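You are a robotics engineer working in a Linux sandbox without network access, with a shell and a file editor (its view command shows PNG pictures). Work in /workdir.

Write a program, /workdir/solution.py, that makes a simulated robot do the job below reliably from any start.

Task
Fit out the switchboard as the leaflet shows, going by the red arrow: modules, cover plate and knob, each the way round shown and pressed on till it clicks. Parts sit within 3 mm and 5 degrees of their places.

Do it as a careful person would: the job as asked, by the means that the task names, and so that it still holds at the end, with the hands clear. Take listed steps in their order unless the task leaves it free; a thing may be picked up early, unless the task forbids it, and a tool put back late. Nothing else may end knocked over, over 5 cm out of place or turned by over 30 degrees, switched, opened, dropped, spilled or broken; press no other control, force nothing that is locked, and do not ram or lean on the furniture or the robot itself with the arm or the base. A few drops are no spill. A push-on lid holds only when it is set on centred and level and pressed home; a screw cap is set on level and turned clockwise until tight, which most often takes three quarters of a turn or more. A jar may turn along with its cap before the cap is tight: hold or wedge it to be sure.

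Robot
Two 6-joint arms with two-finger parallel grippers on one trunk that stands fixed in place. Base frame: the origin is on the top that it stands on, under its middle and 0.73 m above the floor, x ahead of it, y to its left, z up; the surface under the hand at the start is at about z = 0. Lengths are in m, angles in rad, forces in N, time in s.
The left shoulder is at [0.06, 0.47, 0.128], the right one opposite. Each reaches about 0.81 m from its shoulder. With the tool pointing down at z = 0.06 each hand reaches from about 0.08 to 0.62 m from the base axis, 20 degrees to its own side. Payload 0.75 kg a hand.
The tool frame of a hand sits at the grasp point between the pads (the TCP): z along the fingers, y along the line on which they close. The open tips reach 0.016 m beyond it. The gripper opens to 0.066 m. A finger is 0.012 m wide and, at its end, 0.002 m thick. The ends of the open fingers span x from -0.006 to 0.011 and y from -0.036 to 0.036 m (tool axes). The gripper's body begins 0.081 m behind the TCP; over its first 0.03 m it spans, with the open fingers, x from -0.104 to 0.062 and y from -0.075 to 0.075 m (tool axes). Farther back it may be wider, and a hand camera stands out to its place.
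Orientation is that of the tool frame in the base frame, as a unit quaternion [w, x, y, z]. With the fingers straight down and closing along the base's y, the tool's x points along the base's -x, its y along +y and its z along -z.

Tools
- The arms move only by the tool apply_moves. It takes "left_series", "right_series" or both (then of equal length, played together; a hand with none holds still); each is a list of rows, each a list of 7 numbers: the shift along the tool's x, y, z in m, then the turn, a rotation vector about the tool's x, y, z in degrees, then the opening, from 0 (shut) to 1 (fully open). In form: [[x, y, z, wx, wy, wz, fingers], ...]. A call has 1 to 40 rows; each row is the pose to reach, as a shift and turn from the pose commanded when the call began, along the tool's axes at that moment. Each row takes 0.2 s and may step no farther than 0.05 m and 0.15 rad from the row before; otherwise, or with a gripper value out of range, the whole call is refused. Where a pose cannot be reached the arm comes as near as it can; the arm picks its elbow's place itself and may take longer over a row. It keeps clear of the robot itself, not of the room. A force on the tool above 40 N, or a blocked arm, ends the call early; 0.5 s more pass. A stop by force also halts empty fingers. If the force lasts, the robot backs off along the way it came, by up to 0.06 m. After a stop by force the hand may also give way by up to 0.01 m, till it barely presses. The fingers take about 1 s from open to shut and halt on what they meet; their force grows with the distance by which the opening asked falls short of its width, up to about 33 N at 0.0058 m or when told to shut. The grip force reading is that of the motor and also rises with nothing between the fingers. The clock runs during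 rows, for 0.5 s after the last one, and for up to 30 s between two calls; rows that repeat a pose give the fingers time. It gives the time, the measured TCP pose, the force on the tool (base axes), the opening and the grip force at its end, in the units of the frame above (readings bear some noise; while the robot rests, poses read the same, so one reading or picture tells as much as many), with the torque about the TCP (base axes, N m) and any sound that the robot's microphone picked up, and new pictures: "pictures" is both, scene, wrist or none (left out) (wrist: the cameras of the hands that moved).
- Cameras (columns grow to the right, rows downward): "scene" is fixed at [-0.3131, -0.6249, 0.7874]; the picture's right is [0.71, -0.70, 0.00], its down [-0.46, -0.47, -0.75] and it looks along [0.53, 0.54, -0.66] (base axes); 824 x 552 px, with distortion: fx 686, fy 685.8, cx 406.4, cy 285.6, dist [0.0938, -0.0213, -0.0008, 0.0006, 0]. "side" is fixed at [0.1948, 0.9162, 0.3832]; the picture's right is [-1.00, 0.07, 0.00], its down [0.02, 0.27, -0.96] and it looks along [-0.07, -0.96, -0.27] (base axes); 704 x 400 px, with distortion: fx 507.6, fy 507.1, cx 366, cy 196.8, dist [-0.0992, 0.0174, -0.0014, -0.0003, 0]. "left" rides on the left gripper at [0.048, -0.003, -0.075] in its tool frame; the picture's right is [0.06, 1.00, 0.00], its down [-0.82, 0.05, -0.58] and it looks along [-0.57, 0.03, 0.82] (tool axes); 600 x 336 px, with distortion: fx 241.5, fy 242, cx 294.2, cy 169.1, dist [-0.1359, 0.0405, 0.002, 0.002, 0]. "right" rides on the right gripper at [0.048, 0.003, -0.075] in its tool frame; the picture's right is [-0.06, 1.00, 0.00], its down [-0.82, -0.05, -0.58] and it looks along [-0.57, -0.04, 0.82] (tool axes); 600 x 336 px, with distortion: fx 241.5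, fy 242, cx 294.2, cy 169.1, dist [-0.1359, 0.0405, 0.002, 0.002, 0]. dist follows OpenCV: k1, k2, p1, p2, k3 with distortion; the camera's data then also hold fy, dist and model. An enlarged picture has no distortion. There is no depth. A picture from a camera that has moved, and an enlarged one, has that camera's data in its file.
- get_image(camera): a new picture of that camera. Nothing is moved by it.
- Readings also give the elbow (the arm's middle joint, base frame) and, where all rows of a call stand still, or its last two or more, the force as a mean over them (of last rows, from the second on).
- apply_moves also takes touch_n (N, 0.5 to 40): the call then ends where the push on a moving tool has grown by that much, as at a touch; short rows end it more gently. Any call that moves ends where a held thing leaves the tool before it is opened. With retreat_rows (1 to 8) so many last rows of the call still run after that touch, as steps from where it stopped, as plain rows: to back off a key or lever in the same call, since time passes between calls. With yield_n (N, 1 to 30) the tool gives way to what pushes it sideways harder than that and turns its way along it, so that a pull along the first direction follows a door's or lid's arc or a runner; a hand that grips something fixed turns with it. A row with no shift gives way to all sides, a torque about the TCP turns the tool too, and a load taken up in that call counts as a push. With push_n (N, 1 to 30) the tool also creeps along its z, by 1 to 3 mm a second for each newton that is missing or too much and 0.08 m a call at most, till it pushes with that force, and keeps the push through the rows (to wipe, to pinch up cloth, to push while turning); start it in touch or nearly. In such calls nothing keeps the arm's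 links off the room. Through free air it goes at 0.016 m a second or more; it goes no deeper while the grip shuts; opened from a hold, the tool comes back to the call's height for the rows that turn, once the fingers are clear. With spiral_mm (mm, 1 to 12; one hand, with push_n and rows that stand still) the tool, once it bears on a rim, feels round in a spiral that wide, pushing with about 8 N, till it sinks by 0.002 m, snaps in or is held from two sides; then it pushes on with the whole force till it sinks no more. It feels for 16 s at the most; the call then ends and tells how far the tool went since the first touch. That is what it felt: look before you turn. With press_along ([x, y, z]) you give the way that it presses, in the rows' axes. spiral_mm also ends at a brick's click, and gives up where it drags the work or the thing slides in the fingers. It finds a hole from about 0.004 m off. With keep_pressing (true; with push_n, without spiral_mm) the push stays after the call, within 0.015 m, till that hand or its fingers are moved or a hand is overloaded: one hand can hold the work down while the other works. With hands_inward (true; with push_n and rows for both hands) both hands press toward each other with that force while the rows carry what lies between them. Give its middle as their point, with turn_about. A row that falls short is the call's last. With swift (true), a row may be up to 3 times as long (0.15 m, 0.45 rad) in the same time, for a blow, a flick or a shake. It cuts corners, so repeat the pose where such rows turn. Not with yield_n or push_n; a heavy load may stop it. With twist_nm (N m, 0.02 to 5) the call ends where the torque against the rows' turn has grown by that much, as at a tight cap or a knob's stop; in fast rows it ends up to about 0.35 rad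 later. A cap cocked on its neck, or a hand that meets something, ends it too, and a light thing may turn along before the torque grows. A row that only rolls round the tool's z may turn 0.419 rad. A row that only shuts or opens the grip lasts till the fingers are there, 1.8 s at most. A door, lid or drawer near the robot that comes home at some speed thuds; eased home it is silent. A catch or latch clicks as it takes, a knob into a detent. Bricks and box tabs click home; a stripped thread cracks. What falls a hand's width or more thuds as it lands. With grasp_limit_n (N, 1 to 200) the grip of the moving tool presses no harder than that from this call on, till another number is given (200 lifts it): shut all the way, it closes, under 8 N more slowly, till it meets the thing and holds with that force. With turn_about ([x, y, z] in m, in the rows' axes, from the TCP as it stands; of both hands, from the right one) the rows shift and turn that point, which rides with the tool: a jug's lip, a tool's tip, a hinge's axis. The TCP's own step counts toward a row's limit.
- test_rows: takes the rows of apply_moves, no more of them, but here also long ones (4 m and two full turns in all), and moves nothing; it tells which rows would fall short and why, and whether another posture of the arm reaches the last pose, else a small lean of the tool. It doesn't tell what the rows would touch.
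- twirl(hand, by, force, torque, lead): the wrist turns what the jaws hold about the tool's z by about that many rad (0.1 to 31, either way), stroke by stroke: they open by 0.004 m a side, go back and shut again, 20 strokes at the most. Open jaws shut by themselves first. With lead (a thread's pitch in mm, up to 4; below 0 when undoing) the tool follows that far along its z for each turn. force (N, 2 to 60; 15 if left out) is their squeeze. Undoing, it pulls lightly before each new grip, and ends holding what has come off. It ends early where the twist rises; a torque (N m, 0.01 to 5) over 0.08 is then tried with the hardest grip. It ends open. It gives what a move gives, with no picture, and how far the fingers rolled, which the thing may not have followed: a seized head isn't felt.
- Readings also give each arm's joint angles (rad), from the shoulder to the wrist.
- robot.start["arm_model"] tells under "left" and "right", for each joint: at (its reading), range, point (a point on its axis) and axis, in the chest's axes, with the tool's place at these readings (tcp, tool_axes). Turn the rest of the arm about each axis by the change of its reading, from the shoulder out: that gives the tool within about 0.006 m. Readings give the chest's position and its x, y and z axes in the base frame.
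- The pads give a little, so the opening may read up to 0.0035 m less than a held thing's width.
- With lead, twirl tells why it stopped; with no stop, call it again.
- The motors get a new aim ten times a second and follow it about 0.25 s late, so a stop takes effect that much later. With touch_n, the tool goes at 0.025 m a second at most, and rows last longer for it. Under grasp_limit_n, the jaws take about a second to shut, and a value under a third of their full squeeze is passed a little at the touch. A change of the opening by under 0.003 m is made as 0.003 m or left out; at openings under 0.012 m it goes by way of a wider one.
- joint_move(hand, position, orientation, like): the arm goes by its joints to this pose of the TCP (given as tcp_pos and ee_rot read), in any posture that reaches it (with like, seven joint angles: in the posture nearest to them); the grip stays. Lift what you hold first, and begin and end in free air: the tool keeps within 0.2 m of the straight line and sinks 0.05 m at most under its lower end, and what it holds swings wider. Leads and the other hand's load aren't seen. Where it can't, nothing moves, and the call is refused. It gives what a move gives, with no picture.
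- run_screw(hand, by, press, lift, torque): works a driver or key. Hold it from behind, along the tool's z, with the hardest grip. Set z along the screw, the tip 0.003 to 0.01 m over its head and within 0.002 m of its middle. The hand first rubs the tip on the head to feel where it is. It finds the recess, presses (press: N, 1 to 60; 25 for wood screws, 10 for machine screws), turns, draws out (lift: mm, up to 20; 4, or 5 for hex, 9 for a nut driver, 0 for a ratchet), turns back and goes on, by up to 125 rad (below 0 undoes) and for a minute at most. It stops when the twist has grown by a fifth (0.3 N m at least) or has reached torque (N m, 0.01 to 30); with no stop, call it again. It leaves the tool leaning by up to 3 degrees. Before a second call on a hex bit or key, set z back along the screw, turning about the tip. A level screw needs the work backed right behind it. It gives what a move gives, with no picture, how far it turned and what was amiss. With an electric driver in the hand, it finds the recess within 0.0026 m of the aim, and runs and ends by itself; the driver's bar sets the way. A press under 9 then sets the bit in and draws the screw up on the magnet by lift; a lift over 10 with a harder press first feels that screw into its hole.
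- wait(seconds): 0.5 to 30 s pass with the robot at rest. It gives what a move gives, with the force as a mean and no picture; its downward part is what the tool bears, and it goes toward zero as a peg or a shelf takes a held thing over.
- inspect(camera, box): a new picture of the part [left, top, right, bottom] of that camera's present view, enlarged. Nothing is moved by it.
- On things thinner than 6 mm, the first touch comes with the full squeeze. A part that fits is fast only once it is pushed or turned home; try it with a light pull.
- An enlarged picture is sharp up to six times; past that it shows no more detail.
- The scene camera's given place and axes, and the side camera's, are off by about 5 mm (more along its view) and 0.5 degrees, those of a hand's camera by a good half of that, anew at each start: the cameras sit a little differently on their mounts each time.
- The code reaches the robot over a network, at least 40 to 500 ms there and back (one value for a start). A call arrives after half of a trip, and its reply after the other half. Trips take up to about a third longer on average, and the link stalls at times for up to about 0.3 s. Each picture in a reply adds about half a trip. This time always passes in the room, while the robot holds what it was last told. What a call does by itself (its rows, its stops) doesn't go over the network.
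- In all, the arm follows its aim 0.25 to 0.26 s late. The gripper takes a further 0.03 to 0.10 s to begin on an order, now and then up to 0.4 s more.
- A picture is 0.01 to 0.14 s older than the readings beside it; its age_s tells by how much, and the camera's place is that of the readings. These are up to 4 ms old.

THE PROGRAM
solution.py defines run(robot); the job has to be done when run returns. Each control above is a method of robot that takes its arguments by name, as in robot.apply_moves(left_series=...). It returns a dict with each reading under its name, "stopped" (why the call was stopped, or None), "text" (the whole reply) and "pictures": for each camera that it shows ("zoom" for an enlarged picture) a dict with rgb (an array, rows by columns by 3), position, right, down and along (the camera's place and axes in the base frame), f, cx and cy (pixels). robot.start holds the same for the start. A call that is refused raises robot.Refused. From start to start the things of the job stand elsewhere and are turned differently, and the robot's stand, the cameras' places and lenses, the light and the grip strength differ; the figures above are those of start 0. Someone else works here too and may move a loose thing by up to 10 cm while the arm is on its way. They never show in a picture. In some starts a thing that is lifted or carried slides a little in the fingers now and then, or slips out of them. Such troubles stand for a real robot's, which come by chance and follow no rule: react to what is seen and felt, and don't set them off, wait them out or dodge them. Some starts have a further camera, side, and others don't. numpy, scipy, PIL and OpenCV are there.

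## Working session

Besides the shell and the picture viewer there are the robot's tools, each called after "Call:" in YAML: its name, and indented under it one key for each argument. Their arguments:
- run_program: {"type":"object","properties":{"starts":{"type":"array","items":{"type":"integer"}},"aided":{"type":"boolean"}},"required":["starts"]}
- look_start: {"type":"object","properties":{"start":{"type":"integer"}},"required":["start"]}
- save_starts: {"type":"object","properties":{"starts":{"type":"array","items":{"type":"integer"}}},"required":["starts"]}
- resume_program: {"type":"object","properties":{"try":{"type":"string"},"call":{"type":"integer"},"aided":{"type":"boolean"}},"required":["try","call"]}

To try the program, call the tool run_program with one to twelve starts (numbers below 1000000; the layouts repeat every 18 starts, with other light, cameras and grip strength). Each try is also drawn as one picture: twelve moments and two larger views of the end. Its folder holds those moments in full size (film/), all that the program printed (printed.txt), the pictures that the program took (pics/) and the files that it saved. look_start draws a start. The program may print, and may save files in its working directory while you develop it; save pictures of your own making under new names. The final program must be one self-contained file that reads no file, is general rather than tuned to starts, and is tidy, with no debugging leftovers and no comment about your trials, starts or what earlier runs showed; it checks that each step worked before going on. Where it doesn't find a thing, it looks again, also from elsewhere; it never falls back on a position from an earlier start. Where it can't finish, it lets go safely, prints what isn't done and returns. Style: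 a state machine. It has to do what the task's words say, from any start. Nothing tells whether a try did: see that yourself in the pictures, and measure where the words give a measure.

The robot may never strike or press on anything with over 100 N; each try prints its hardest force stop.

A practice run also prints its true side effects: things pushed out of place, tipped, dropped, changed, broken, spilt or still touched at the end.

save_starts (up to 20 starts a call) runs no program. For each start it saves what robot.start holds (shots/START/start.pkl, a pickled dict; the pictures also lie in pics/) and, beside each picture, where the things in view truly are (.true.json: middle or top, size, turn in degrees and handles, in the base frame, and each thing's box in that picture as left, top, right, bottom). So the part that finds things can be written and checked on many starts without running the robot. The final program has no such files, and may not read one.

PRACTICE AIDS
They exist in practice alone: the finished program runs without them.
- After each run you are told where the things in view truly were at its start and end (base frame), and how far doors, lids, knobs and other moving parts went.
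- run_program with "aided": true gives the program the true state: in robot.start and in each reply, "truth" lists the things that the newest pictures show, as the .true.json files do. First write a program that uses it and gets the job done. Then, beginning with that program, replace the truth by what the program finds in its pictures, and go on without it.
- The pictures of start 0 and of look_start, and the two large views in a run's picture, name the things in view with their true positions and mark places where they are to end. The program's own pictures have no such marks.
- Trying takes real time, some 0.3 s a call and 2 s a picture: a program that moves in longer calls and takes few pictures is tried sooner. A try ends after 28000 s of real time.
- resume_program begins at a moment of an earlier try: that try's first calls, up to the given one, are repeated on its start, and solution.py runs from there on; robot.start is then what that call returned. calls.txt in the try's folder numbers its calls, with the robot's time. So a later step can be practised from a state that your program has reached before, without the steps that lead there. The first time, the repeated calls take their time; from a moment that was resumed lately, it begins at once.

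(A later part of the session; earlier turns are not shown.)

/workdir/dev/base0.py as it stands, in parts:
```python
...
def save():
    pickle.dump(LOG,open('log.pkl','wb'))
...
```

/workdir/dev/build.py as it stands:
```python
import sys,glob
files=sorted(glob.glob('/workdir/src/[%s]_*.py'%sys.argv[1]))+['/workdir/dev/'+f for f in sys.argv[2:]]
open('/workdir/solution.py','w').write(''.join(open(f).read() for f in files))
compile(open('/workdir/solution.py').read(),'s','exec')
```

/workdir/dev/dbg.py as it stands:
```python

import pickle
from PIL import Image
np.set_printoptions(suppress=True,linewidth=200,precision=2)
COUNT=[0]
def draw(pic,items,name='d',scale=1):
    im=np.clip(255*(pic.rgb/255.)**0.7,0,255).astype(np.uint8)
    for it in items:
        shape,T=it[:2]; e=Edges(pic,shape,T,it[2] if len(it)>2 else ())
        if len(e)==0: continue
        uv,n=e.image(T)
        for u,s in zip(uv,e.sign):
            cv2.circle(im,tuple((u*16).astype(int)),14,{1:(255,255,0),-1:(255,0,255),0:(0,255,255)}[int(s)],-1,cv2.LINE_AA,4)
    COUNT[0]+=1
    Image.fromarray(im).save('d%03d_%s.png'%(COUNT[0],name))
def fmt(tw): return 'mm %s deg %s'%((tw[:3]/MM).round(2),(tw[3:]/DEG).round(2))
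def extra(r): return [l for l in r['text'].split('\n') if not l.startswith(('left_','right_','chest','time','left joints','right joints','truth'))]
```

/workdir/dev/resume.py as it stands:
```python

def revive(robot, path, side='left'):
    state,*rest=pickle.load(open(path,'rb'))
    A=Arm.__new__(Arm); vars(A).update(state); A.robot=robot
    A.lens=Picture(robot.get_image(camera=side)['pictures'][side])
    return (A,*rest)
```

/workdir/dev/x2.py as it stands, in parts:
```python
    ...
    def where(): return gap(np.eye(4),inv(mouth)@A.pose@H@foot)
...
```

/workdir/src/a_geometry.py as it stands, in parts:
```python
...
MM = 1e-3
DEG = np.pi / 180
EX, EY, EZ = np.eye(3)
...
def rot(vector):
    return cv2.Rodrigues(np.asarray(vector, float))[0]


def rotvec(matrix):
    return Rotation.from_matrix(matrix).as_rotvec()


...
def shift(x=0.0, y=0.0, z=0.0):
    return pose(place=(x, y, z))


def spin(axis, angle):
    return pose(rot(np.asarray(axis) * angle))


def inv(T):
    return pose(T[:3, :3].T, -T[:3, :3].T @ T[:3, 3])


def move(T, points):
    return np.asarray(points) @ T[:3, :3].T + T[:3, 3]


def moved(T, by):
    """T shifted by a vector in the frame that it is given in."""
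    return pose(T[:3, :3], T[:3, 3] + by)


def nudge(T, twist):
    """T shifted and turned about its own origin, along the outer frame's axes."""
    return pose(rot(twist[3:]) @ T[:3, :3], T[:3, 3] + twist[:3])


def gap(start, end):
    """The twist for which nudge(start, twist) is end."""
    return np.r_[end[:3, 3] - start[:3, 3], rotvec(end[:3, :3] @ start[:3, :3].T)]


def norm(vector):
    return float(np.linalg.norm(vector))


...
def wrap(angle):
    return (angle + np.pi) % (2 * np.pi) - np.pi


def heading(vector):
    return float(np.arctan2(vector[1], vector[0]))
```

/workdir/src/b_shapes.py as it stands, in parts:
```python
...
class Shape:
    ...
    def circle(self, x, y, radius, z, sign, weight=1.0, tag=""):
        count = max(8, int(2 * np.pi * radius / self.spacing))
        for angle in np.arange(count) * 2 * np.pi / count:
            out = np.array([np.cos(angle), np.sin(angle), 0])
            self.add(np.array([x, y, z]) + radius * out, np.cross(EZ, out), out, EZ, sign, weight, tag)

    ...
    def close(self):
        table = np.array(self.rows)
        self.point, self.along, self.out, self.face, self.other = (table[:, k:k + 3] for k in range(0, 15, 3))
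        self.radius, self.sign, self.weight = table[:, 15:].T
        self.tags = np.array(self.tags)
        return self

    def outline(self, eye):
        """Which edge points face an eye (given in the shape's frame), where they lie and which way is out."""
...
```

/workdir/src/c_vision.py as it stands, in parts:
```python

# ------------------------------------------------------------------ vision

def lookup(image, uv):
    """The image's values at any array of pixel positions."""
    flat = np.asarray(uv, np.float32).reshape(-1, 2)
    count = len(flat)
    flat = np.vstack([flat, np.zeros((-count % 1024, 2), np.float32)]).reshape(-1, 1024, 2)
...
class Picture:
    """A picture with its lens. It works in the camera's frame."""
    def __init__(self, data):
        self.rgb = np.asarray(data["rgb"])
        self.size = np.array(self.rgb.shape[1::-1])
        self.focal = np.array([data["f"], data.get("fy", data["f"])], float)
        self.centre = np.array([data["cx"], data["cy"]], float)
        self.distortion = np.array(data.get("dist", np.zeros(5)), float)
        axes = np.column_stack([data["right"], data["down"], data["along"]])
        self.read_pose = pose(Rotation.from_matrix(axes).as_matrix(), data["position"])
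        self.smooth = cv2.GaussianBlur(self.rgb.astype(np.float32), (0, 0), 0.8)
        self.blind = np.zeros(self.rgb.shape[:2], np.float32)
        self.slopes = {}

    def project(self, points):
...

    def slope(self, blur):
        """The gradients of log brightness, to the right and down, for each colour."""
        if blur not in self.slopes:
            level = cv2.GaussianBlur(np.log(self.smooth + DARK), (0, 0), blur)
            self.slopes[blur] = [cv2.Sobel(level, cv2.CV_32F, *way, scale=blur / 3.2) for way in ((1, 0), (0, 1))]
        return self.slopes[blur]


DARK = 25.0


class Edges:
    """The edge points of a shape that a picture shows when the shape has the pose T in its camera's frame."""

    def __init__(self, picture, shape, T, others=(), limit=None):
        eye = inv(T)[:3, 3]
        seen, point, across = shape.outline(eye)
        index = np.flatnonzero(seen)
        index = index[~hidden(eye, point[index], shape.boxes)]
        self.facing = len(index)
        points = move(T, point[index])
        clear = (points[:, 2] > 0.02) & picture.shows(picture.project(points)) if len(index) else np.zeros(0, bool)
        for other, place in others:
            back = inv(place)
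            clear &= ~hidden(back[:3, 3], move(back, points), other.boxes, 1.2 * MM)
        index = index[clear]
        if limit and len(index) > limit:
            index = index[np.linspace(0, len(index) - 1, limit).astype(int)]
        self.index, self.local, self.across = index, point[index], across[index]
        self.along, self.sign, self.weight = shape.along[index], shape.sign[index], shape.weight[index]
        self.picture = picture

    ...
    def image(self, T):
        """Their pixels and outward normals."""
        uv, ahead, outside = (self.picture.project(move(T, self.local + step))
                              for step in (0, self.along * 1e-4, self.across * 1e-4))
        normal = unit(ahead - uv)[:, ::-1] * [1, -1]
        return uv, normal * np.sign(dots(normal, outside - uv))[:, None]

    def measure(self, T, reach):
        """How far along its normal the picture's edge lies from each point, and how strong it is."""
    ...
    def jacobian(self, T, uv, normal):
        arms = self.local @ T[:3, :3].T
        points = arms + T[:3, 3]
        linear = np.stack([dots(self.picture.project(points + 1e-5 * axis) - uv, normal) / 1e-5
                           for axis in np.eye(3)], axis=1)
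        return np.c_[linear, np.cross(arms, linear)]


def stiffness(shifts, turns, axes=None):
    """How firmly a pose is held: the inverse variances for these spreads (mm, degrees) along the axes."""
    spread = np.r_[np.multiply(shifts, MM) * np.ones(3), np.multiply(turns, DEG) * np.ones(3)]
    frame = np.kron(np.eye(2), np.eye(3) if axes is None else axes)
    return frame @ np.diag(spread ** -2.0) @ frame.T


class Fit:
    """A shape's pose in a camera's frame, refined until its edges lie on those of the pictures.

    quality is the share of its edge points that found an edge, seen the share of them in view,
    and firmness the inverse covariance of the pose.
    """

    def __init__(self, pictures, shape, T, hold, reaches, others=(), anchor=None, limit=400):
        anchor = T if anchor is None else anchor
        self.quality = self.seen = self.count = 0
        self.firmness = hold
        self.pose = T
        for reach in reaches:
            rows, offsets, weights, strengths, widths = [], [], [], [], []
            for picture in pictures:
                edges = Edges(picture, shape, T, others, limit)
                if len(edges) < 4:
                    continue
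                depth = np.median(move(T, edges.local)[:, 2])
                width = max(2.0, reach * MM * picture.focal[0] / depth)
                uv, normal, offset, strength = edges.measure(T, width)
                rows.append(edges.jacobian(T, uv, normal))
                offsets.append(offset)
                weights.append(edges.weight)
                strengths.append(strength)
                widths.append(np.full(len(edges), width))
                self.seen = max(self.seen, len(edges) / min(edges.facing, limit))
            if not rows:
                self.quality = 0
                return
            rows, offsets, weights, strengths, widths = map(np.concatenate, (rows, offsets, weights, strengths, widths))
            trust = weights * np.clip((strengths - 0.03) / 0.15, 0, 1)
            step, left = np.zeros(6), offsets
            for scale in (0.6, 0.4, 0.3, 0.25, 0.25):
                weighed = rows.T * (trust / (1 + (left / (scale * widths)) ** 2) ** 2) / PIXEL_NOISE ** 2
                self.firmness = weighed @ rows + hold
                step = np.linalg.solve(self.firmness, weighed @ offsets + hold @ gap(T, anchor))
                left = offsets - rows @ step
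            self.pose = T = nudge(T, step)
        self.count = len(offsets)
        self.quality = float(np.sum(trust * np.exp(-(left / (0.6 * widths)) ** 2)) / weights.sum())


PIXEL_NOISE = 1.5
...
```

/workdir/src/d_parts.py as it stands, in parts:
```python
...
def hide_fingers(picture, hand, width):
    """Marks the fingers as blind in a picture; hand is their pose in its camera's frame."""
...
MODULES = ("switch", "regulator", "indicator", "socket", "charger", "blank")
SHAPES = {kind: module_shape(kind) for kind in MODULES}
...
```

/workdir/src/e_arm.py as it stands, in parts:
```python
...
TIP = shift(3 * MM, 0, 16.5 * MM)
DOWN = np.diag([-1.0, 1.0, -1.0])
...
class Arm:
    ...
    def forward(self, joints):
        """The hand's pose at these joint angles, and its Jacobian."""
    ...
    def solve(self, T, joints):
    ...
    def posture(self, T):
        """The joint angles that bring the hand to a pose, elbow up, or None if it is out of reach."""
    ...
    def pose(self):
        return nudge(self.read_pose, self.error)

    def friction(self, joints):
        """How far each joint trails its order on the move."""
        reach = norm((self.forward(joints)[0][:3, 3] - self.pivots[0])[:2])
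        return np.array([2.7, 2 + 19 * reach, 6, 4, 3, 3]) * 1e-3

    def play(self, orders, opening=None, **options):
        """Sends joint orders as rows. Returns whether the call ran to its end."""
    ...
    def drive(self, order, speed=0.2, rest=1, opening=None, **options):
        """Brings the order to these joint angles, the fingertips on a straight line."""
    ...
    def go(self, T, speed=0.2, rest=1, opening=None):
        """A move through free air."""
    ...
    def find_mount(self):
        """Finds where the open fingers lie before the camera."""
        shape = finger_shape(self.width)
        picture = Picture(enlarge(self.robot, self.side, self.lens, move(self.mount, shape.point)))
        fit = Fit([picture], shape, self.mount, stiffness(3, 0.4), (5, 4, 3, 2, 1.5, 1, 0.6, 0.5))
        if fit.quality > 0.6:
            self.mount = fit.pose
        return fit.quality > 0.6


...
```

View /workdir/pics/v.png

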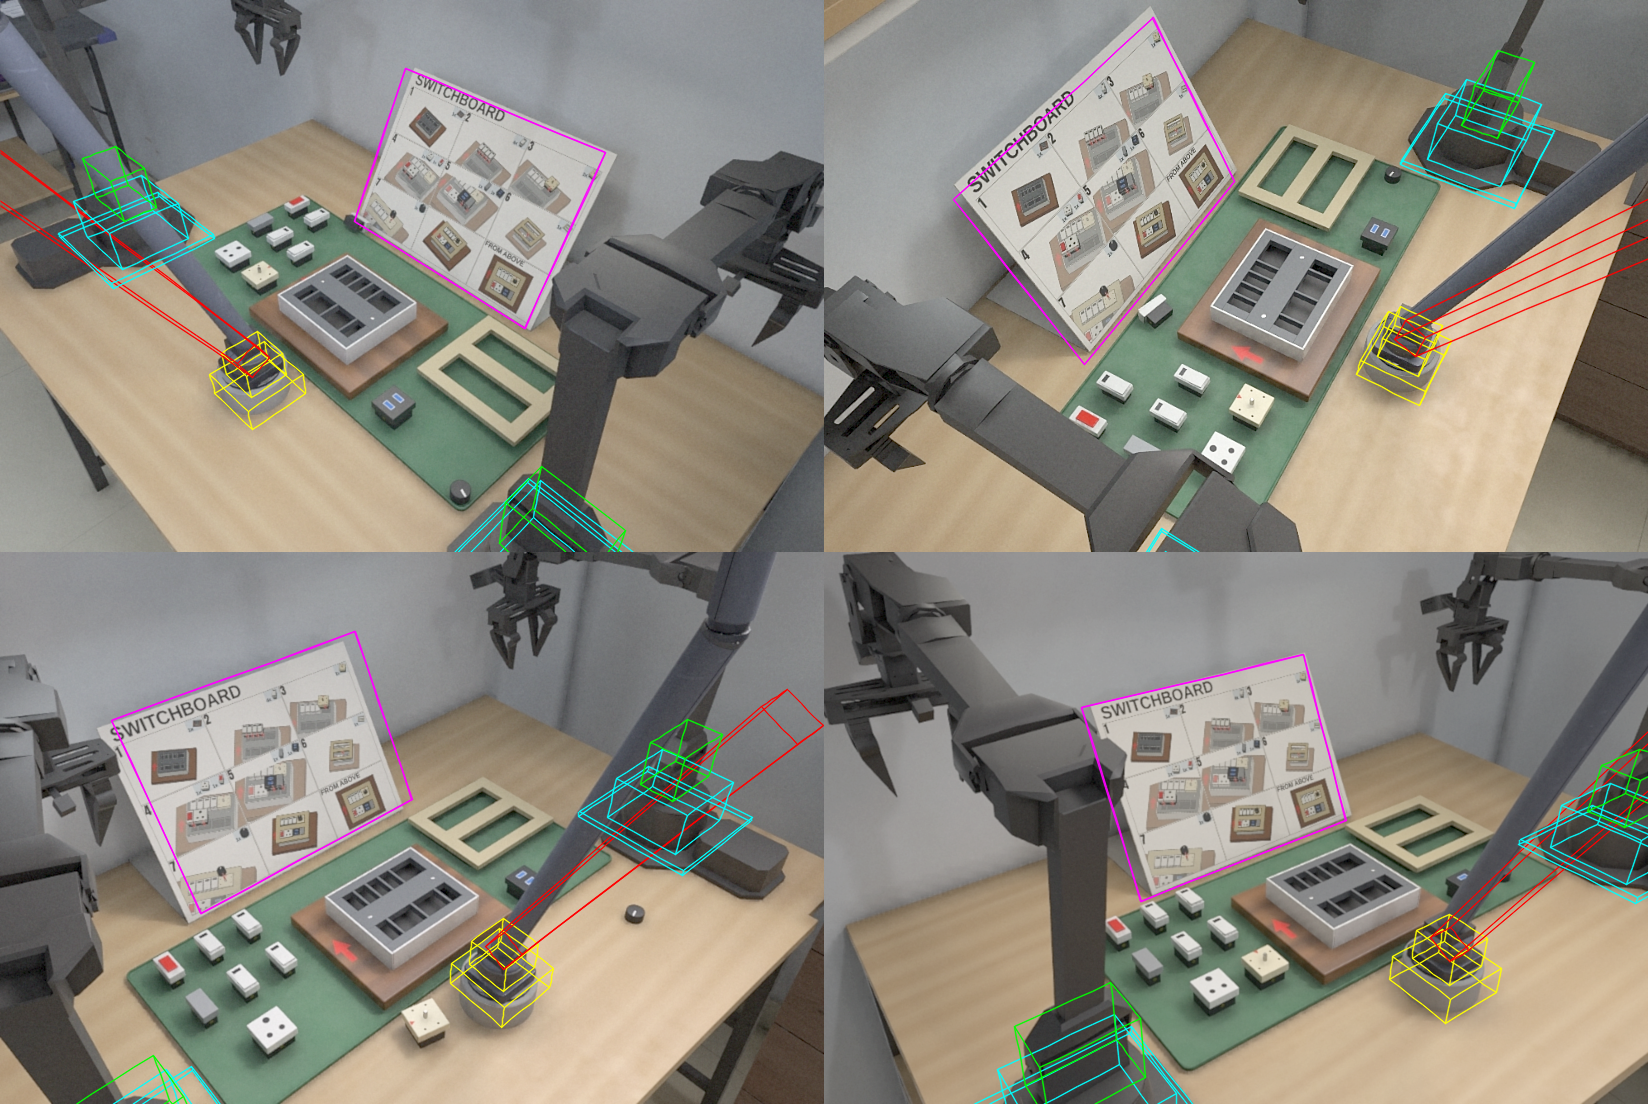

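```bash
cd /workdir; python3 - <<'E'
s=open('src/c_vision.py').read()
a=s.index("    def slope(self, blur):"); b=s.index("DARK = 25.0")
s=s[:a]+'''    def colours(self, points):
        return lookup(self.smooth, self.project(points))


'''+s[b:]
s=s.replace("        self.slopes = {}\n","        self.pose = self.read_pose\n")
s=s.replace('''DARK = 25.0


class Edges''','class Edges').replace("# ------------------------------------------------------------------ vision\n","# ------------------------------------------------------------------ vision\n\nDARK = 25.0\nPIXEL_NOISE = 1.5\n\n")
a=s.index("class Fit:")
s=s[:a]+'''class Fit:
    """A shape's pose in a picture's camera frame, refined until its edges lie on those of the picture.

    quality is the share of its edge points that found an edge, and seen the share of them in view.
    """

    def __init__(self, picture, shape, T, hold, reaches, others=(), limit=400):
        self.pose, self.quality, self.seen = T, 0.0, 0.0
        self.tags, self.hits, self.weights = np.array([]), np.array([]), np.array([])
        for reach in reaches:
            edges = Edges(picture, shape, self.pose, others, limit)
            if len(edges) < 8:
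                return
            width = max(2.0, reach * MM * picture.focal[0] / np.median(move(self.pose, edges.local)[:, 2]))
            uv, normal, offsets, strengths = edges.measure(self.pose, width)
            rows = edges.jacobian(self.pose, uv, normal)
            trust = np.clip((strengths - 0.03) / 0.15, 0, 1)
            left = offsets
            for scale in (0.6, 0.4, 0.3, 0.25, 0.25):
                weighed = rows.T * (edges.weight * trust / (1 + (left / (scale * width)) ** 2) ** 2) / PIXEL_NOISE ** 2
                step = np.linalg.solve(weighed @ rows + hold, weighed @ offsets + hold @ gap(self.pose, T))
                left = offsets - rows @ step
            self.pose = nudge(self.pose, step)
        self.tags, self.weights = shape.tags[edges.index], edges.weight
        self.hits = trust * np.exp(-(left / (0.6 * width)) ** 2)
        self.quality = float(np.average(self.hits, weights=self.weights))
        self.seen = edges.share

    def share(self, tag):
        """The quality of the edges with this tag; None if hardly any of them are in view."""
        chosen = self.tags == tag
        return float(self.hits[chosen].mean()) if chosen.sum() >= 6 else None


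class Plan:
    """A picture redrawn on a plane, with how strong an edge of each direction is at each place."""

    WAYS = 16

    def __init__(self, picture, plane, half, step):
        self.plane, self.step, self.middle = inv(picture.pose) @ plane, step, int(half / step)
        size = 2 * self.middle + 1
        axis = (np.arange(2 * size) - size + 0.5) * step / 2
        points = move(self.plane, np.stack([*np.meshgrid(axis, axis), np.zeros((2 * size, 2 * size))], axis=-1))
        uv = picture.project(points)
        visible = picture.shows(uv) & (points[..., 2] > 0.02)
        self.visible = cv2.erode(visible.astype(np.uint8), np.ones((5, 5), np.uint8))[::2, ::2] > 0
        level = cv2.GaussianBlur(np.log(lookup(picture.smooth, uv) + DARK), (0, 0), 1.0)
        level = cv2.resize(level, (size, size), interpolation=cv2.INTER_AREA)
        right, down = (cv2.Sobel(level, cv2.CV_32F, *way, scale=0.25) for way in ((1, 0), (0, 1)))
        self.strength = np.sqrt((right ** 2 + down ** 2).mean(axis=-1))
        signed, unsigned = [], []
        for angle in np.arange(self.WAYS) * 2 * np.pi / self.WAYS:
            cos, sin = float(np.cos(angle)), float(np.sin(angle))
            change, askew = right * cos + down * sin, np.sqrt(((down * cos - right * sin) ** 2).mean(axis=-1))
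            signed.append(self.spread(change.mean(axis=-1) - askew))
            unsigned.append(self.spread(np.sqrt((change ** 2).mean(axis=-1)) - askew))
        self.maps = {1: signed, 0: unsigned, -1: signed[self.WAYS // 2:] + signed[:self.WAYS // 2]}

    def spread(self, response):
        response = np.tanh(np.maximum(response, 0) / 0.15)
        response = 0.5 * response + 0.5 * cv2.dilate(response, np.ones((3, 3), np.uint8))
        return np.where(self.visible, response, np.float32(0.25))

    def project(self, points):
        back = inv(self.plane)
        eye, rays = back[:3, 3], points @ back[:3, :3].T
        return (eye - rays * eye[2] / rays[..., 2:])[..., :2] / self.step + self.middle

    def shows(self, uv):
        return np.ones(len(uv), bool)

    def sweep(self, shape, poses, half, count):
        """Slides the shape over the plane in each of the poses (camera's frame). Returns the best finds."""
        span = int(half / self.step)
        size, room = 2 * span + 1, self.middle - span
        best, chosen = np.zeros((size, size), np.float32), np.zeros((size, size), int)
        for number, T in enumerate(poses):
            edges = Edges(self, shape, T, limit=90)
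            if len(edges) < 8:
                continue
            uv, normal = edges.image(T)
            corners = np.clip(np.round(uv).astype(int) - span, 0, 2 * room)
            ways = np.round(np.arctan2(normal[:, 1], normal[:, 0]) * self.WAYS / (2 * np.pi)).astype(int) % self.WAYS
            score = np.zeros_like(best)
            for (u, v), way, sign, weight in zip(corners, ways, edges.sign, edges.weight / edges.weight.sum()):
                score = cv2.scaleAdd(self.maps[sign][way][v:v + size, u:u + size], weight, score)
            chosen[score > best] = number
            best = np.maximum(best, score)
        finds = []
        while len(finds) < count and best.max() > 0.3:
            v, u = np.unravel_index(best.argmax(), best.shape)
            finds.append((float(best[v, u]), moved(poses[chosen[v, u]],
                                                   self.plane[:3, :2] @ [u - span, v - span] * self.step)))
            cv2.circle(best, (int(u), int(v)), 5, 0, -1)
        return finds
'''
s=s.replace("        self.facing = len(index)\n","        facing = len(index)\n").replace("        index = index[clear]\n","        index = index[clear]\n        self.share = len(index) / max(facing, 1)\n")
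open('src/c_vision.py','w').write(s)
s=open('src/e_arm.py').read()
s=s.replace("Fit([picture], shape","Fit(picture, shape")
open('src/e_arm.py','w').write(s)
s=open('src/b_shapes.py').read()
s=s.replace('''        self.tags = np.array(self.tags)
''','''        self.tags = np.array(self.tags)
        self.low, self.high = self.point.min(axis=0), self.point.max(axis=0)
        self.middle, self.reach = (self.low + self.high) / 2, norm(self.high - self.low) / 2
''')
open('src/b_shapes.py','w').write(s)
E
cat > src/f_search.py <<'E'


# ------------------------------------------------------------------ search

SETTLE = (3, 2, 1.5, 1, 0.7, 0.5)
UPRIGHT, SIDE, END, OVER = np.eye(4), spin(EY, np.pi / 2), spin(EX, np.pi / 2), spin(EX, np.pi)
LOOKALIKES = dict(switch=2, indicator=1, blank=1, regulator=4, socket=4, charger=2, knob=1, plate=1, base=2)


def resting(shape, rest, yaw, place):
    """The pose of a shape that is turned as given and rests on a place."""
    T = spin(EZ, yaw) @ rest
    return moved(T, place - move(T, shape.middle) * [1, 1, 0] - EZ * move(T, shape.point)[:, 2].min())


def turns(kind):
    """The turns about its z after which a part has the same outline."""
    count = LOOKALIKES[kind]
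    step = np.pi / 2 if kind == "charger" else 2 * np.pi / count
    return [spin(EZ, k * step) for k in range(count)]


def search(picture, kind, place, half, rests=(UPRIGHT,), count=4, others=()):
    """The fits of a part that rests within half of a place, each way, best first."""
    shape, camera = SHAPES[kind], inv(picture.pose)
    step = 1.5 * MM if shape.reach < 0.05 else 3 * MM
    yaws = np.linspace(0, 2 * np.pi, 4 * int(np.ceil(0.5 * min(shape.reach, 0.11) / step)), endpoint=False)
    top = resting(shape, UPRIGHT, 0, place)[2, 3]
    plan = Plan(picture, shift(place[0], place[1], top), half + 1.6 * shape.reach, step)
    fits = []
    for rest in rests:
        poses = [camera @ resting(shape, rest, yaw, place) for yaw in yaws]
        for score, T in plan.sweep(shape, poses, half, count):
            hold = stiffness((8, 8, 4), 2, camera[:3, :3]) if rest is UPRIGHT else stiffness(5, 10)
            fit = Fit(picture, shape, T, hold, SETTLE, others, 200)
            if fit.quality > 0.4:
                fit = max((Fit(picture, shape, fit.pose @ turn, hold, SETTLE[2:], others, 200) for turn in turns(kind)),
                          key=lambda fit: fit.quality)
                fit.score = score
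                fits.append(fit)
    return sorted(fits, key=lambda fit: -fit.quality)
E
cat > dev/t13.py <<'E'
import sys,pickle,glob,time
exec(''.join(open(f).read() for f in sorted(glob.glob('/workdir/src/[a-f]_*.py'))))
np.set_printoptions(suppress=True,linewidth=200,precision=2)
KINDS=MODULES+('knob','plate','base')
def kind_of(t): return [k for k in ('knob','plate','base','leaflet','tray')+MODULES if k in t['name']][0]
def views(d,which):
    if which=='scene':
        for c,p in d['scene']: yield c,0.125,Picture(p)
    else:
        for side,c,p in d['hand']:
            pic=Picture(p); m,rm=d['mount'][side]; pic.pose=pic.read_pose@rm@inv(m); hide_fingers(pic,m,0.066)
            yield c,0.08,pic
if __name__=='__main__':
  which=sys.argv[1]; R=[]; t0=time.time()
  for s in map(int,sys.argv[2:]):
    d=pickle.load(open(f'/workdir/runs/012_start{s}/survey.pkl','rb'))
    truth=pickle.load(open(f'/workdir/shots/{s}/start.pkl','rb')).get('truth') or __import__('json').load(open(f'/workdir/shots/{s}/pics/000_scene.true.json'))['things']
    truth={tuple(t['centre']):t for t in truth+d['truth']}.values()
    found={}
    for c,half,pic in views(d,which):
        for kind in KINDS[:-1]:
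            for rests in ((UPRIGHT,),(SIDE,)) if kind=='switch' else ((UPRIGHT,),):
                for f in search(pic,kind,np.array([*c,0.016 if kind=='plate' else 0.003]),half,rests,6 if kind=='switch' else 3):
                    W=pic.pose@f.pose; m=move(W,SHAPES[kind].middle)
                    t=min(truth,key=lambda t:norm(m[:2]-t['centre'][:2])); dist=norm(m[:2]-t['centre'][:2])
                    ok=kind_of(t)==kind and dist<(0.016 if which=='scene' else 0.03) and (t['tilt']>45)==(rests[0] is SIDE) and (kind in('blank','indicator','charger','plate') or t['tilt']>45 or abs(wrap(heading(W[:3,0])-t['yaw']*DEG))<12*DEG)
                    name=kind+('_lying' if rests[0] is SIDE else '')
                    R.append(dict(s=s,name=name,ok=ok,q=f.quality,mark=f.share('mark'),seen=f.seen,score=f.score,on=kind_of(t) if dist<0.03 else '-',W=W,c=c,pose=f.pose,m=m))
                    if ok: found[tuple(t['centre'])]=max(found.get(tuple(t['centre']),0),f.quality)
    print(s,' '.join('%s:%.2f'%(kind_of(t)[:4]+('L' if t['tilt']>45 else ''),found.get(tuple(t['centre']),0)) for t in truth if kind_of(t) in KINDS[:-1]),'%.0fs'%(time.time()-t0))
  pickle.dump(R,open(f'/workdir/dev/R_{which}.pkl','wb'))
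  for name in sorted({r['name'] for r in R}):
    F=sorted([r for r in R if r['name']==name and not r['ok']],key=lambda r:-r['q'])[:6]
    T=[r for r in R if r['name']==name and r['ok']]
    print(name,'true score min %.2f'%min([r['score'] for r in T]+[9]),'mark',np.sort([r['mark'] or 0 for r in T])[:4],'false:',['%d q%.2f m%.2f v%.1f %s'%(r['s'],r['q'],r['mark'] or -1,r['seen'],r['on'][:4]) for r in F])
E
cd dev; (OMP_NUM_THREADS=1 python3 t13.py scene 0 1 2 4 7 12 14 16 > /tmp/a.txt 2>&1 &  OMP_NUM_THREADS=1 python3 t13.py hand 0 1 2 4 7 12 14 16 > /tmp/b.txt 2>&1; wait); cat /tmp/a.txt /tmp/b.txt
```

```text
0 switL:0.53 swit:0.94 swit:0.94 swit:0.94 indi:0.89 blan:0.00 sock:0.96 char:0.90 regu:0.94 plat:0.86 knob:0.00 14s
1 switL:0.68 swit:0.95 swit:0.91 swit:0.91 indi:0.78 blan:0.00 sock:0.70 char:0.95 regu:0.95 plat:0.91 knob:0.79 27s
2 switL:0.90 swit:0.92 swit:0.92 swit:0.91 indi:0.94 blan:0.00 sock:0.98 char:0.90 regu:0.95 plat:0.90 knob:0.90 41s
4 switL:0.87 swit:0.94 swit:0.95 swit:0.94 indi:0.94 blan:0.00 sock:0.61 char:0.95 regu:0.93 plat:0.95 knob:0.55 56s
7 switL:0.00 swit:0.00 swit:0.00 swit:0.00 indi:0.00 blan:0.00 sock:0.00 char:0.00 regu:0.00 plat:0.00 knob:0.00 71s
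12 swit:0.93 swit:0.91 swit:0.93 swit:0.84 indi:0.88 blan:0.00 sock:0.83 char:0.93 regu:0.81 plat:0.90 knob:0.00 86s
14 swit:0.00 swit:0.00 swit:0.00 swit:0.00 indi:0.00 blan:0.00 sock:0.00 char:0.93 regu:0.91 plat:0.60 knob:0.97 102s
16 swit:0.00 swit:0.00 swit:0.00 swit:0.00 indi:0.00 blan:0.00 sock:0.00 char:0.00 regu:0.00 plat:0.00 knob:0.00 118s
blank true score min 9.00 mark [] false: ['2 q0.98 m-1.00 v1.0 indi', '7 q0.98 m-1.00 v1.0 indi', '0 q0.98 m-1.00 v1.0 indi', '1 q0.97 m-1.00 v1.0 swit', '1 q0.97 m-1.00 v1.0 swit', '12 q0.95 m-1.00 v1.0 swit']
charger true score min 0.60 mark [0.24 0.97 0.98 0.98] false: ['7 q0.87 m0.97 v1.0 char', '4 q0.64 m0.04 v1.0 regu', '0 q0.63 m0.03 v1.0 regu', '7 q0.63 m0.05 v1.0 regu', '0 q0.63 m0.01 v1.0 sock', '2 q0.63 m0.04 v1.0 regu']
indicator true score min 0.89 mark [0.86 0.88 0.99 0.99] false: ['7 q0.95 m0.88 v1.0 indi', '14 q0.92 m0.91 v1.0 indi', '16 q0.84 m0.89 v1.0 indi', '14 q0.68 m0.29 v1.0 blan', '1 q0.68 m0.02 v1.0 swit', '1 q0.68 m0.02 v1.0 swit']
knob true score min 0.78 mark [0.23 0.83 0.94 0.98] false: ['7 q0.94 m0.99 v1.0 knob', '16 q0.67 m0.69 v1.0 -', '12 q0.62 m0.30 v1.0 knob', '0 q0.62 m0.19 v1.0 knob', '16 q0.61 m0.60 v0.9 -', '16 q0.45 m0.80 v1.0 indi']
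plate true score min 0.60 mark [0 0 0 0] false: ['14 q0.97 m-1.00 v1.0 plat', '7 q0.79 m-1.00 v1.0 plat', '16 q0.73 m-1.00 v0.9 plat', '4 q0.69 m-1.00 v1.0 plat', '1 q0.67 m-1.00 v0.9 plat', '7 q0.66 m-1.00 v0.8 plat']
regulator true score min 0.50 mark [0.   0.05 0.64 0.74] false: ['7 q0.93 m0.73 v1.0 regu', '16 q0.89 m0.90 v1.0 regu', '0 q0.76 m-1.00 v1.0 sock', '2 q0.75 m-1.00 v1.0 sock', '2 q0.74 m-1.00 v1.0 sock', '7 q0.69 m-1.00 v0.8 sock']
socket true score min 0.64 mark [0.78 0.89 0.95 0.99] false: ['7 q0.94 m0.87 v0.8 sock', '16 q0.90 m0.89 v1.0 sock', '4 q0.73 m0.05 v1.0 regu', '0 q0.72 m0.02 v1.0 regu', '2 q0.72 m0.05 v1.0 regu', '7 q0.71 m0.01 v1.0 regu']
switch true score min 0.52 mark [0.14 0.37 0.39 0.62] false: ['7 q0.93 m0.93 v1.0 swit', '7 q0.93 m0.94 v1.0 swit', '7 q0.93 m0.94 v1.0 swit', '7 q0.93 m0.94 v1.0 swit', '7 q0.92 m0.93 v1.0 swit', '14 q0.89 m0.87 v1.0 swit']
switch_lying true score min 0.63 mark [0. 0. 0. 0.] false: ['7 q0.61 m-1.00 v0.7 -', '7 q0.58 m-1.00 v1.0 swit', '12 q0.55 m-1.00 v1.0 sock', '14 q0.54 m-1.00 v1.0 indi', '1 q0.53 m-1.00 v1.0 sock', '2 q0.53 m-1.00 v1.0 indi']
0 switL:0.56 swit:0.89 swit:0.95 swit:0.92 indi:0.94 blan:0.82 sock:0.85 char:0.00 regu:0.90 plat:0.82 knob:0.91 21s
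1 switL:0.00 swit:0.79 swit:0.85 swit:0.83 indi:0.00 blan:0.90 sock:0.73 char:0.00 regu:0.78 plat:0.51 knob:0.00 41s
2 switL:0.44 swit:0.79 swit:0.83 swit:0.82 indi:0.89 blan:0.88 sock:0.68 char:0.82 regu:0.67 plat:0.91 knob:0.00 62s
4 switL:0.00 swit:0.85 swit:0.49 swit:0.88 indi:0.92 blan:0.83 sock:0.78 char:0.87 regu:0.00 plat:0.94 knob:0.00 86s
7 switL:0.56 swit:0.88 swit:0.92 swit:0.92 indi:0.94 blan:0.00 sock:0.83 char:0.00 regu:0.84 plat:0.84 knob:0.95 112s
12 swit:0.86 swit:0.87 swit:0.94 swit:0.93 indi:0.96 blan:0.90 sock:0.81 char:0.68 regu:0.85 plat:0.92 knob:0.00 136s
14 swit:0.75 swit:0.84 swit:0.88 swit:0.90 indi:0.95 blan:0.89 sock:0.76 char:0.00 regu:0.88 plat:0.79 knob:0.49 158s
16 swit:0.84 swit:0.81 swit:0.87 swit:0.86 indi:0.91 blan:0.79 sock:0.72 char:0.48 regu:0.75 plat:0.96 knob:0.81 186s
blank true score min 0.69 mark [0 0 0 0] false: ['14 q0.99 m-1.00 v1.0 indi', '4 q0.98 m-1.00 v1.0 indi', '16 q0.97 m-1.00 v1.0 indi', '12 q0.97 m-1.00 v1.0 indi', '12 q0.96 m-1.00 v1.0 swit', '0 q0.96 m-1.00 v1.0 swit']
charger true score min 0.47 mark [0.6  0.85 0.96 0.98] false: ['14 q0.63 m0.07 v0.4 regu', '12 q0.55 m0.29 v1.0 -', '2 q0.53 m0.31 v1.0 -', '16 q0.53 m0.30 v1.0 -', '14 q0.53 m0.31 v1.0 -', '7 q0.53 m0.29 v1.0 -']
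indicator true score min 0.43 mark [0.38 0.65 0.8  0.87] false: ['0 q0.67 m0.02 v1.0 swit', '12 q0.66 m0.04 v1.0 swit', '12 q0.66 m0.02 v1.0 swit', '0 q0.65 m0.01 v1.0 swit', '7 q0.64 m0.02 v1.0 swit', '7 q0.64 m0.03 v1.0 swit']
knob true score min 0.47 mark [0.53 0.71 0.94 0.97] false: ['12 q0.91 m-1.00 v0.5 knob', '2 q0.63 m-1.00 v0.2 -', '1 q0.59 m-1.00 v0.2 -', '7 q0.56 m0.78 v0.7 indi', '2 q0.54 m-1.00 v0.2 -', '2 q0.54 m-1.00 v0.2 -']
plate true score min 0.57 mark [0 0 0 0] false: ['4 q0.79 m-1.00 v0.7 -', '12 q0.76 m-1.00 v0.7 -', '16 q0.76 m-1.00 v0.7 -', '12 q0.67 m-1.00 v0.7 -', '1 q0.53 m-1.00 v0.7 -', '14 q0.44 m-1.00 v0.7 -']
regulator true score min 0.37 mark [0.   0.   0.71 0.74] false: ['12 q0.75 m-1.00 v0.3 -', '0 q0.73 m0.15 v0.7 swit', '14 q0.66 m0.11 v0.7 swit', '7 q0.65 m-1.00 v0.4 -', '12 q0.62 m0.11 v0.7 swit', '7 q0.61 m-1.00 v1.0 sock']
socket true score min 0.88 mark [0.62 0.67 0.73 0.8 ] false: ['14 q0.68 m-1.00 v0.5 regu', '4 q0.68 m-1.00 v0.2 -', '7 q0.67 m-1.00 v0.4 -', '7 q0.54 m0.17 v1.0 -', '1 q0.53 m0.35 v0.5 knob', '1 q0.51 m0.29 v0.5 -']
switch true score min 0.51 mark [0.19 0.27 0.31 0.33] false: ['14 q0.80 m-1.00 v0.4 regu', '12 q0.69 m0.01 v1.0 indi', '7 q0.67 m0.04 v1.0 indi', '14 q0.67 m0.02 v1.0 indi', '4 q0.67 m0.02 v1.0 indi', '16 q0.66 m0.02 v1.0 indi']
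switch_lying true score min 0.44 mark [0 0 0] false: ['2 q0.69 m-1.00 v0.7 indi', '12 q0.66 m-1.00 v0.8 -', '16 q0.64 m-1.00 v0.7 -', '1 q0.64 m-1.00 v0.7 blan', '0 q0.62 m-1.00 v1.0 swit', '14 q0.61 m-1.00 v0.6 regu']
```

```bash
cd /workdir; cat > dev/t14.py <<'E'
from t13 import *
from PIL import Image
def draw(pic,items,scale=1):
    im=np.clip(255*(pic.rgb/255.)**0.7,0,255).astype(np.uint8)
    for it in items:
        shape,T=it[:2]; e=Edges(pic,shape,T,it[2] if len(it)>2 else ())
        if len(e)==0: continue
        uv,n=e.image(T)
        for u,s in zip(uv,e.sign):
            cv2.circle(im,tuple((u*16).astype(int)),12,{1:(255,255,0),-1:(255,0,255),0:(0,255,255)}[int(s)],-1,cv2.LINE_AA,4)
    return im
def grid(ims,cols=3,f='/workdir/pics/v.png'):
    h=max(i.shape[0] for i in ims); w=max(i.shape[1] for i in ims); rows=(len(ims)+cols-1)//cols
    W=np.zeros((h*rows,w*cols,3),np.uint8)
    for k,i in enumerate(ims): W[k//cols*h:k//cols*h+i.shape[0],k%cols*w:k%cols*w+i.shape[1]]=i
    Image.fromarray(W).save(f)
if __name__=='__main__':
  ims=[]
  for which,L in (('hand',((0,(0.16,-0.24)),(1,(0.16,-0.24)),(4,(0.32,0.24)),(1,(0.32,0.08)),(2,(0.16,-0.40)),(0,(0.32,0.24)))),('scene',((0,(0.045,-0.36)),(12,(0.045,-0.36)),(0,(0.295,0.12))))):
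    R=pickle.load(open(f'R_{which}.pkl','rb'))
    for s,cc in L:
        d=pickle.load(open(f'/workdir/runs/012_start{s}/survey.pkl','rb'))
        for c,half,pic in views(d,which):
            if np.allclose(c,cc):
                im=draw(pic,[(SHAPES[r['name'].split('_')[0]],r['pose']) for r in R if r['s']==s and np.allclose(r['c'],c) and (r['ok'] or r['name']==r['on']=='knob')])
                ims.append(cv2.resize(im,(560,int(560*im.shape[0]/im.shape[1])),interpolation=cv2.INTER_AREA))
  grid(ims)
E
cd dev; python3 t14.py
```

```text
(no output)
```

View /workdir/pics/v.png

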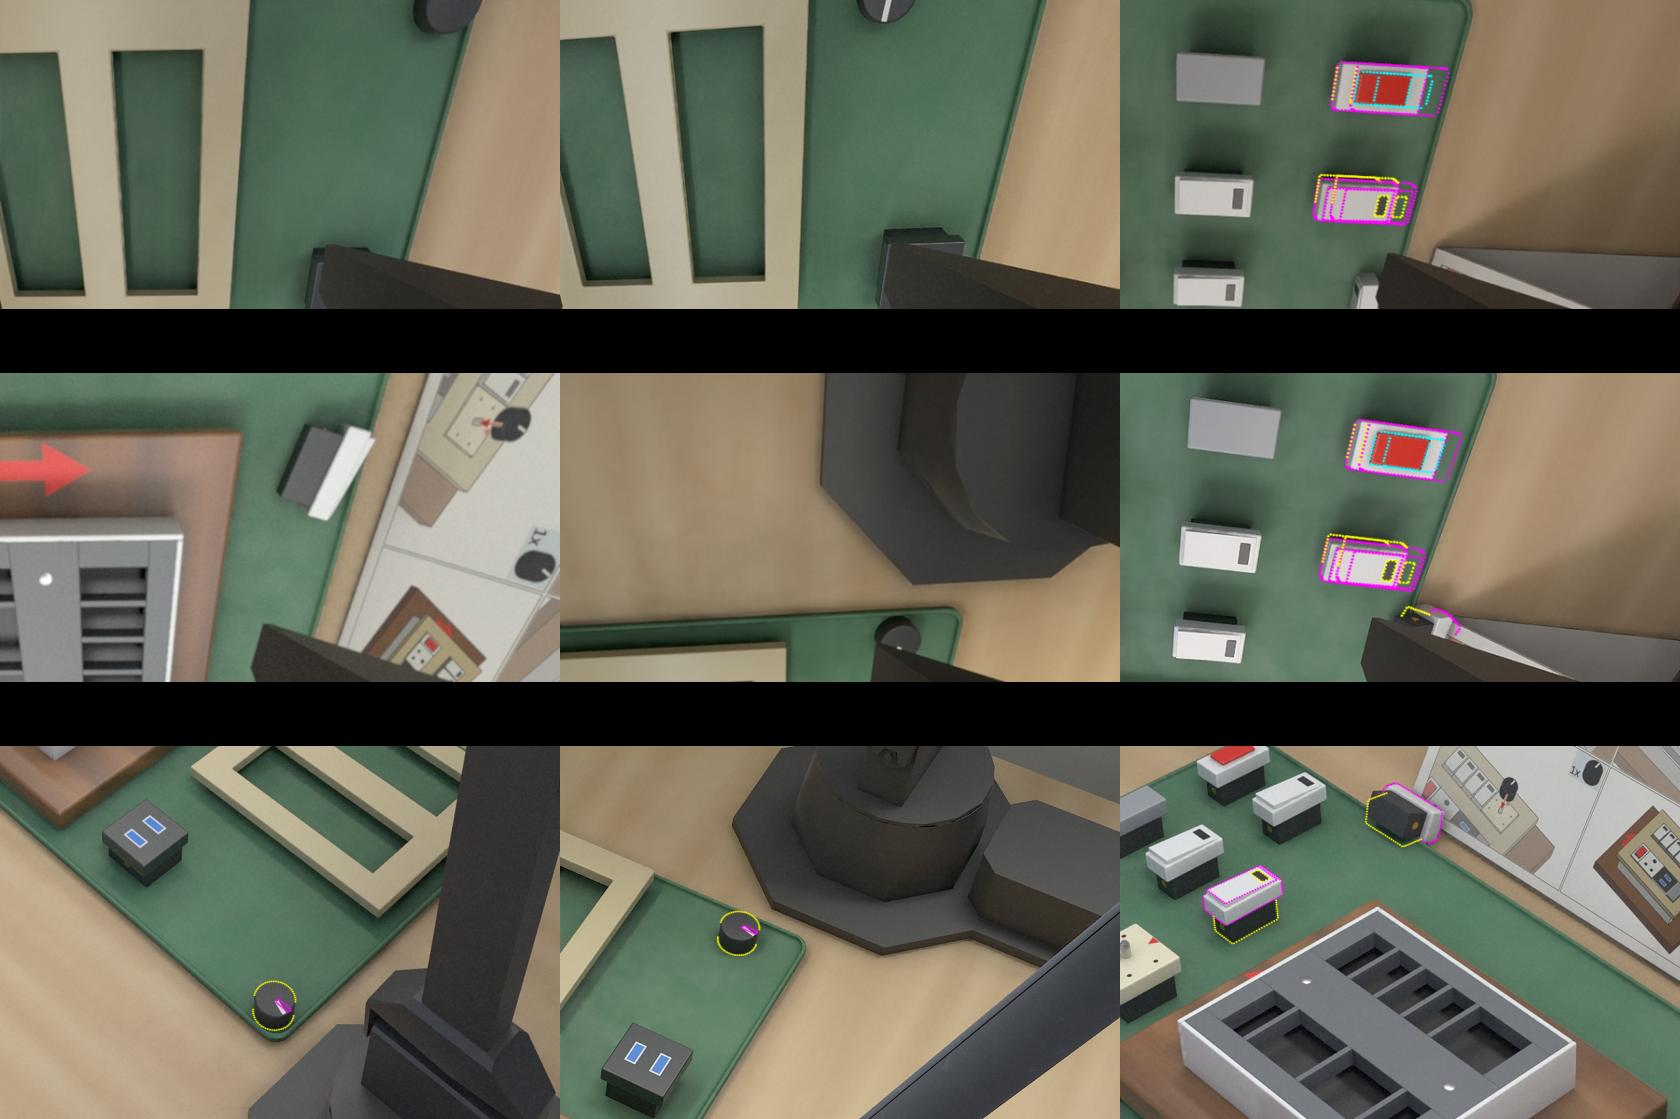

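```bash
cd /workdir; cat > dev/x2.py <<'E'

def run(robot):
    A,B,H,seat=revive(robot,'/workdir/runs/008_start3/state.pkl')
    foot=shift(z=-0.030); mouth=seat@shift(z=-0.012)
    def where(): return gap(np.eye(4),inv(mouth)@A.pose@H@foot)
    def T(x,y,z): return mouth@shift(x*MM,y*MM,z*MM)@inv(H@foot)
    rng=np.random.default_rng(1)
    A.go(T(0,0,30)); A.go(T(0,0,10)); side=np.array([1,0,0,1,0,1])
    def lower(x,y,z,ex,speed,one):
        lo=A.posture(T(x,y,z)); hi=A.posture(T(x,y,z+24)); mid=A.posture(T(x,y,z+12)); fr=A.friction(lo)
        d=np.where(side,1,np.sign(lo-hi)); o=A.sag+fr*d
        A.drive(hi+o-2*fr*d-ex,speed=0.1,rest=0)
        if one:
            n=int(0.012/speed/0.2)
            rows=[A.forward(a+(b-a)*k/n)[0] for a,b in ((A.order,mid+o),(mid+o,lo+o)) for k in range(1,n+1)]
            A.play(rows+rows[-1:]); A.order=lo+o
        else:
            A.drive(mid+o,speed=speed,rest=0); A.drive(lo+o,speed=speed,rest=1)
    for name,ex,speed,one in (('small',np.array([6,0,0,8,0,6])*1e-3,0.03,0),('large',np.array([20,0,0,40,0,30])*1e-3,0.03,0),('large1',np.array([20,0,0,40,0,30])*1e-3,0.029,1),('large1slow',np.array([20,0,0,40,0,30])*1e-3,0.0149,1),('small1',np.array([6,0,0,8,0,6])*1e-3,0.0199,1)):
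        W=[]
        for k in range(12):
            a=rng.uniform(-1,1,2); lower(*a,6,ex,speed,one); w=where(); W.append(np.r_[w[:3]/MM-[*a,6],w[3:]/DEG])
        W=np.array(W); print(name,'mean',W.mean(0),'std',W.std(0))
    A.go(T(0,0,70))
    def test(p,R):
        step=TIP@inv(A.forward(A.order)[0])@pose(R,p)@inv(TIP)
        r=robot.test_rows(left_series=[[*step[:3,3].tolist(),*np.degrees(rotvec(step[:3,:3])).tolist(),0.0]]); print(p,r.keys(),r['text'][:500])
    R=rot(EZ*-90*DEG)@DOWN
    test((0.03,0.092,0.02),R); test((0.03,0.16,0.02),R); test((0.0,0.05,0.05),R); test((0.082,0.331,0.012),R); test((0.082,0.37,0.012),R)
E
python3 dev/build.py a-e dbg.py resume.py x2.py
```

```text
(no output)
```

Call:
resume_program:
  try: "008_start3"
  call: 20
  aided: true

```text
start 3: the program ran to its end; ended at 247 s after 153 calls; force stops 0; side effects: sb switch2 is still touched; picture: runs/013_start3/film.png
truly, at the start (base frame, m): switchboard base middle [0.184, 0.005, 0.032], turned -90.0 degrees; white switch module middle [0.314, 0.185, 0.021], turned -90.0 degrees; white switch module middle [0.314, 0.245, 0.021], turned -90.0 degrees; white switch module middle [0.229, 0.185, 0.021], turned -90.0 degrees; white switch module middle [0.229, 0.245, 0.021], turned -90.0 degrees; red indicator module middle [0.314, 0.305, 0.021], turned -90.0 degrees; grey blank module middle [0.229, 0.305, 0.019], turned -90.0 degrees; white socket module middle [0.139, 0.26, 0.019], turned -90.0 degrees; black charger module middle [0.109, -0.18, 0.019], turned -90.0 degrees; cream regulator module middle [0.139, 0.18, 0.025], turned -90.0 degrees; gold cover plate middle [0.264, -0.245, 0.021], turned -90.0 degrees; black regulator knob middle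 [0.109, -0.265, 0.012], turned -90.0 degrees
truly, at the end (base frame, m): switchboard base middle [0.184, 0.005, 0.032], turned -90.0 degrees; white switch module middle [0.314, 0.185, 0.021], turned -90.0 degrees; white switch module middle [0.314, 0.245, 0.021], turned -90.0 degrees; white switch module middle [0.222, 0.061, 0.144], turned -90.0 degrees; white switch module middle [0.229, 0.245, 0.021], turned -90.0 degrees; red indicator module middle [0.314, 0.305, 0.02], turned -90.0 degrees; grey blank module middle [0.229, 0.305, 0.019], turned -90.0 degrees; white socket module middle [0.139, 0.26, 0.019], turned -90.0 degrees; black charger module middle [0.109, -0.18, 0.019], turned -90.0 degrees; cream regulator module middle [0.139, 0.18, 0.024], turned -90.0 degrees; gold cover plate middle [0.264, -0.245, 0.021], turned -90.0 degrees; black regulator knob middle [0.109, -0.265, 0.012], turned -90.0 degrees; green parts tray middle [0.214, 0.0, 0.008], turned -90.0 degrees; switchboard leaflet middle [0.484, 0.019, 0.133], turned -89.0 degrees
small mean [ 0.74  0.51  0.97 -0.02 -0.2   0.09] std [0.59 0.36 0.26 0.11 0.12 0.09]
large mean [ 0.94  0.82  0.77 -0.01 -0.22  0.29] std [0.28 0.33 0.34 0.1  0.09 0.11]
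large1 mean [ 1.04  1.31  0.5   0.   -0.19  0.2 ] std [0.35 0.39 0.33 0.11 0.17 0.11]
large1slow mean [ 1.14  1.8   1.09 -0.02 -0.17  0.19] std [0.25 0.36 0.38 0.12 0.1  0.08]
small1 mean [ 1.39  2.25  1.11 -0.   -0.25  0.28] std [0.28 0.49 0.27 0.11 0.11 0.08]
(0.03, 0.092, 0.02) dict_keys(['stopped', 'text', 'every row is in reach', 'truth', 'pictures']) every row is in reach
(0.03, 0.16, 0.02) dict_keys(['stopped', 'text', 'every row is in reach', 'truth', 'pictures']) every row is in reach
(0.0, 0.05, 0.05) dict_keys(['stopped', 'text', 'left hand would fall short', 'truth', 'pictures']) left hand would fall short: row 1 (row 1: the arm would meet the robot's body; short by 0.041 m and 0.0 rad; no clear posture reaches the last pose from here)
(0.082, 0.331, 0.012) dict_keys(['stopped', 'text', 'every row is in reach', 'truth', 'pictures']) every row is in reach
(0.082, 0.37, 0.012) dict_keys(['stopped', 'text', 'left hand would fall short', 'truth', 'pictures']) left hand would fall short: row 1 (row 1: the arm would meet the robot's body; short by 0.039 m and 0.0 rad; no clear posture reaches the last pose from here)
```

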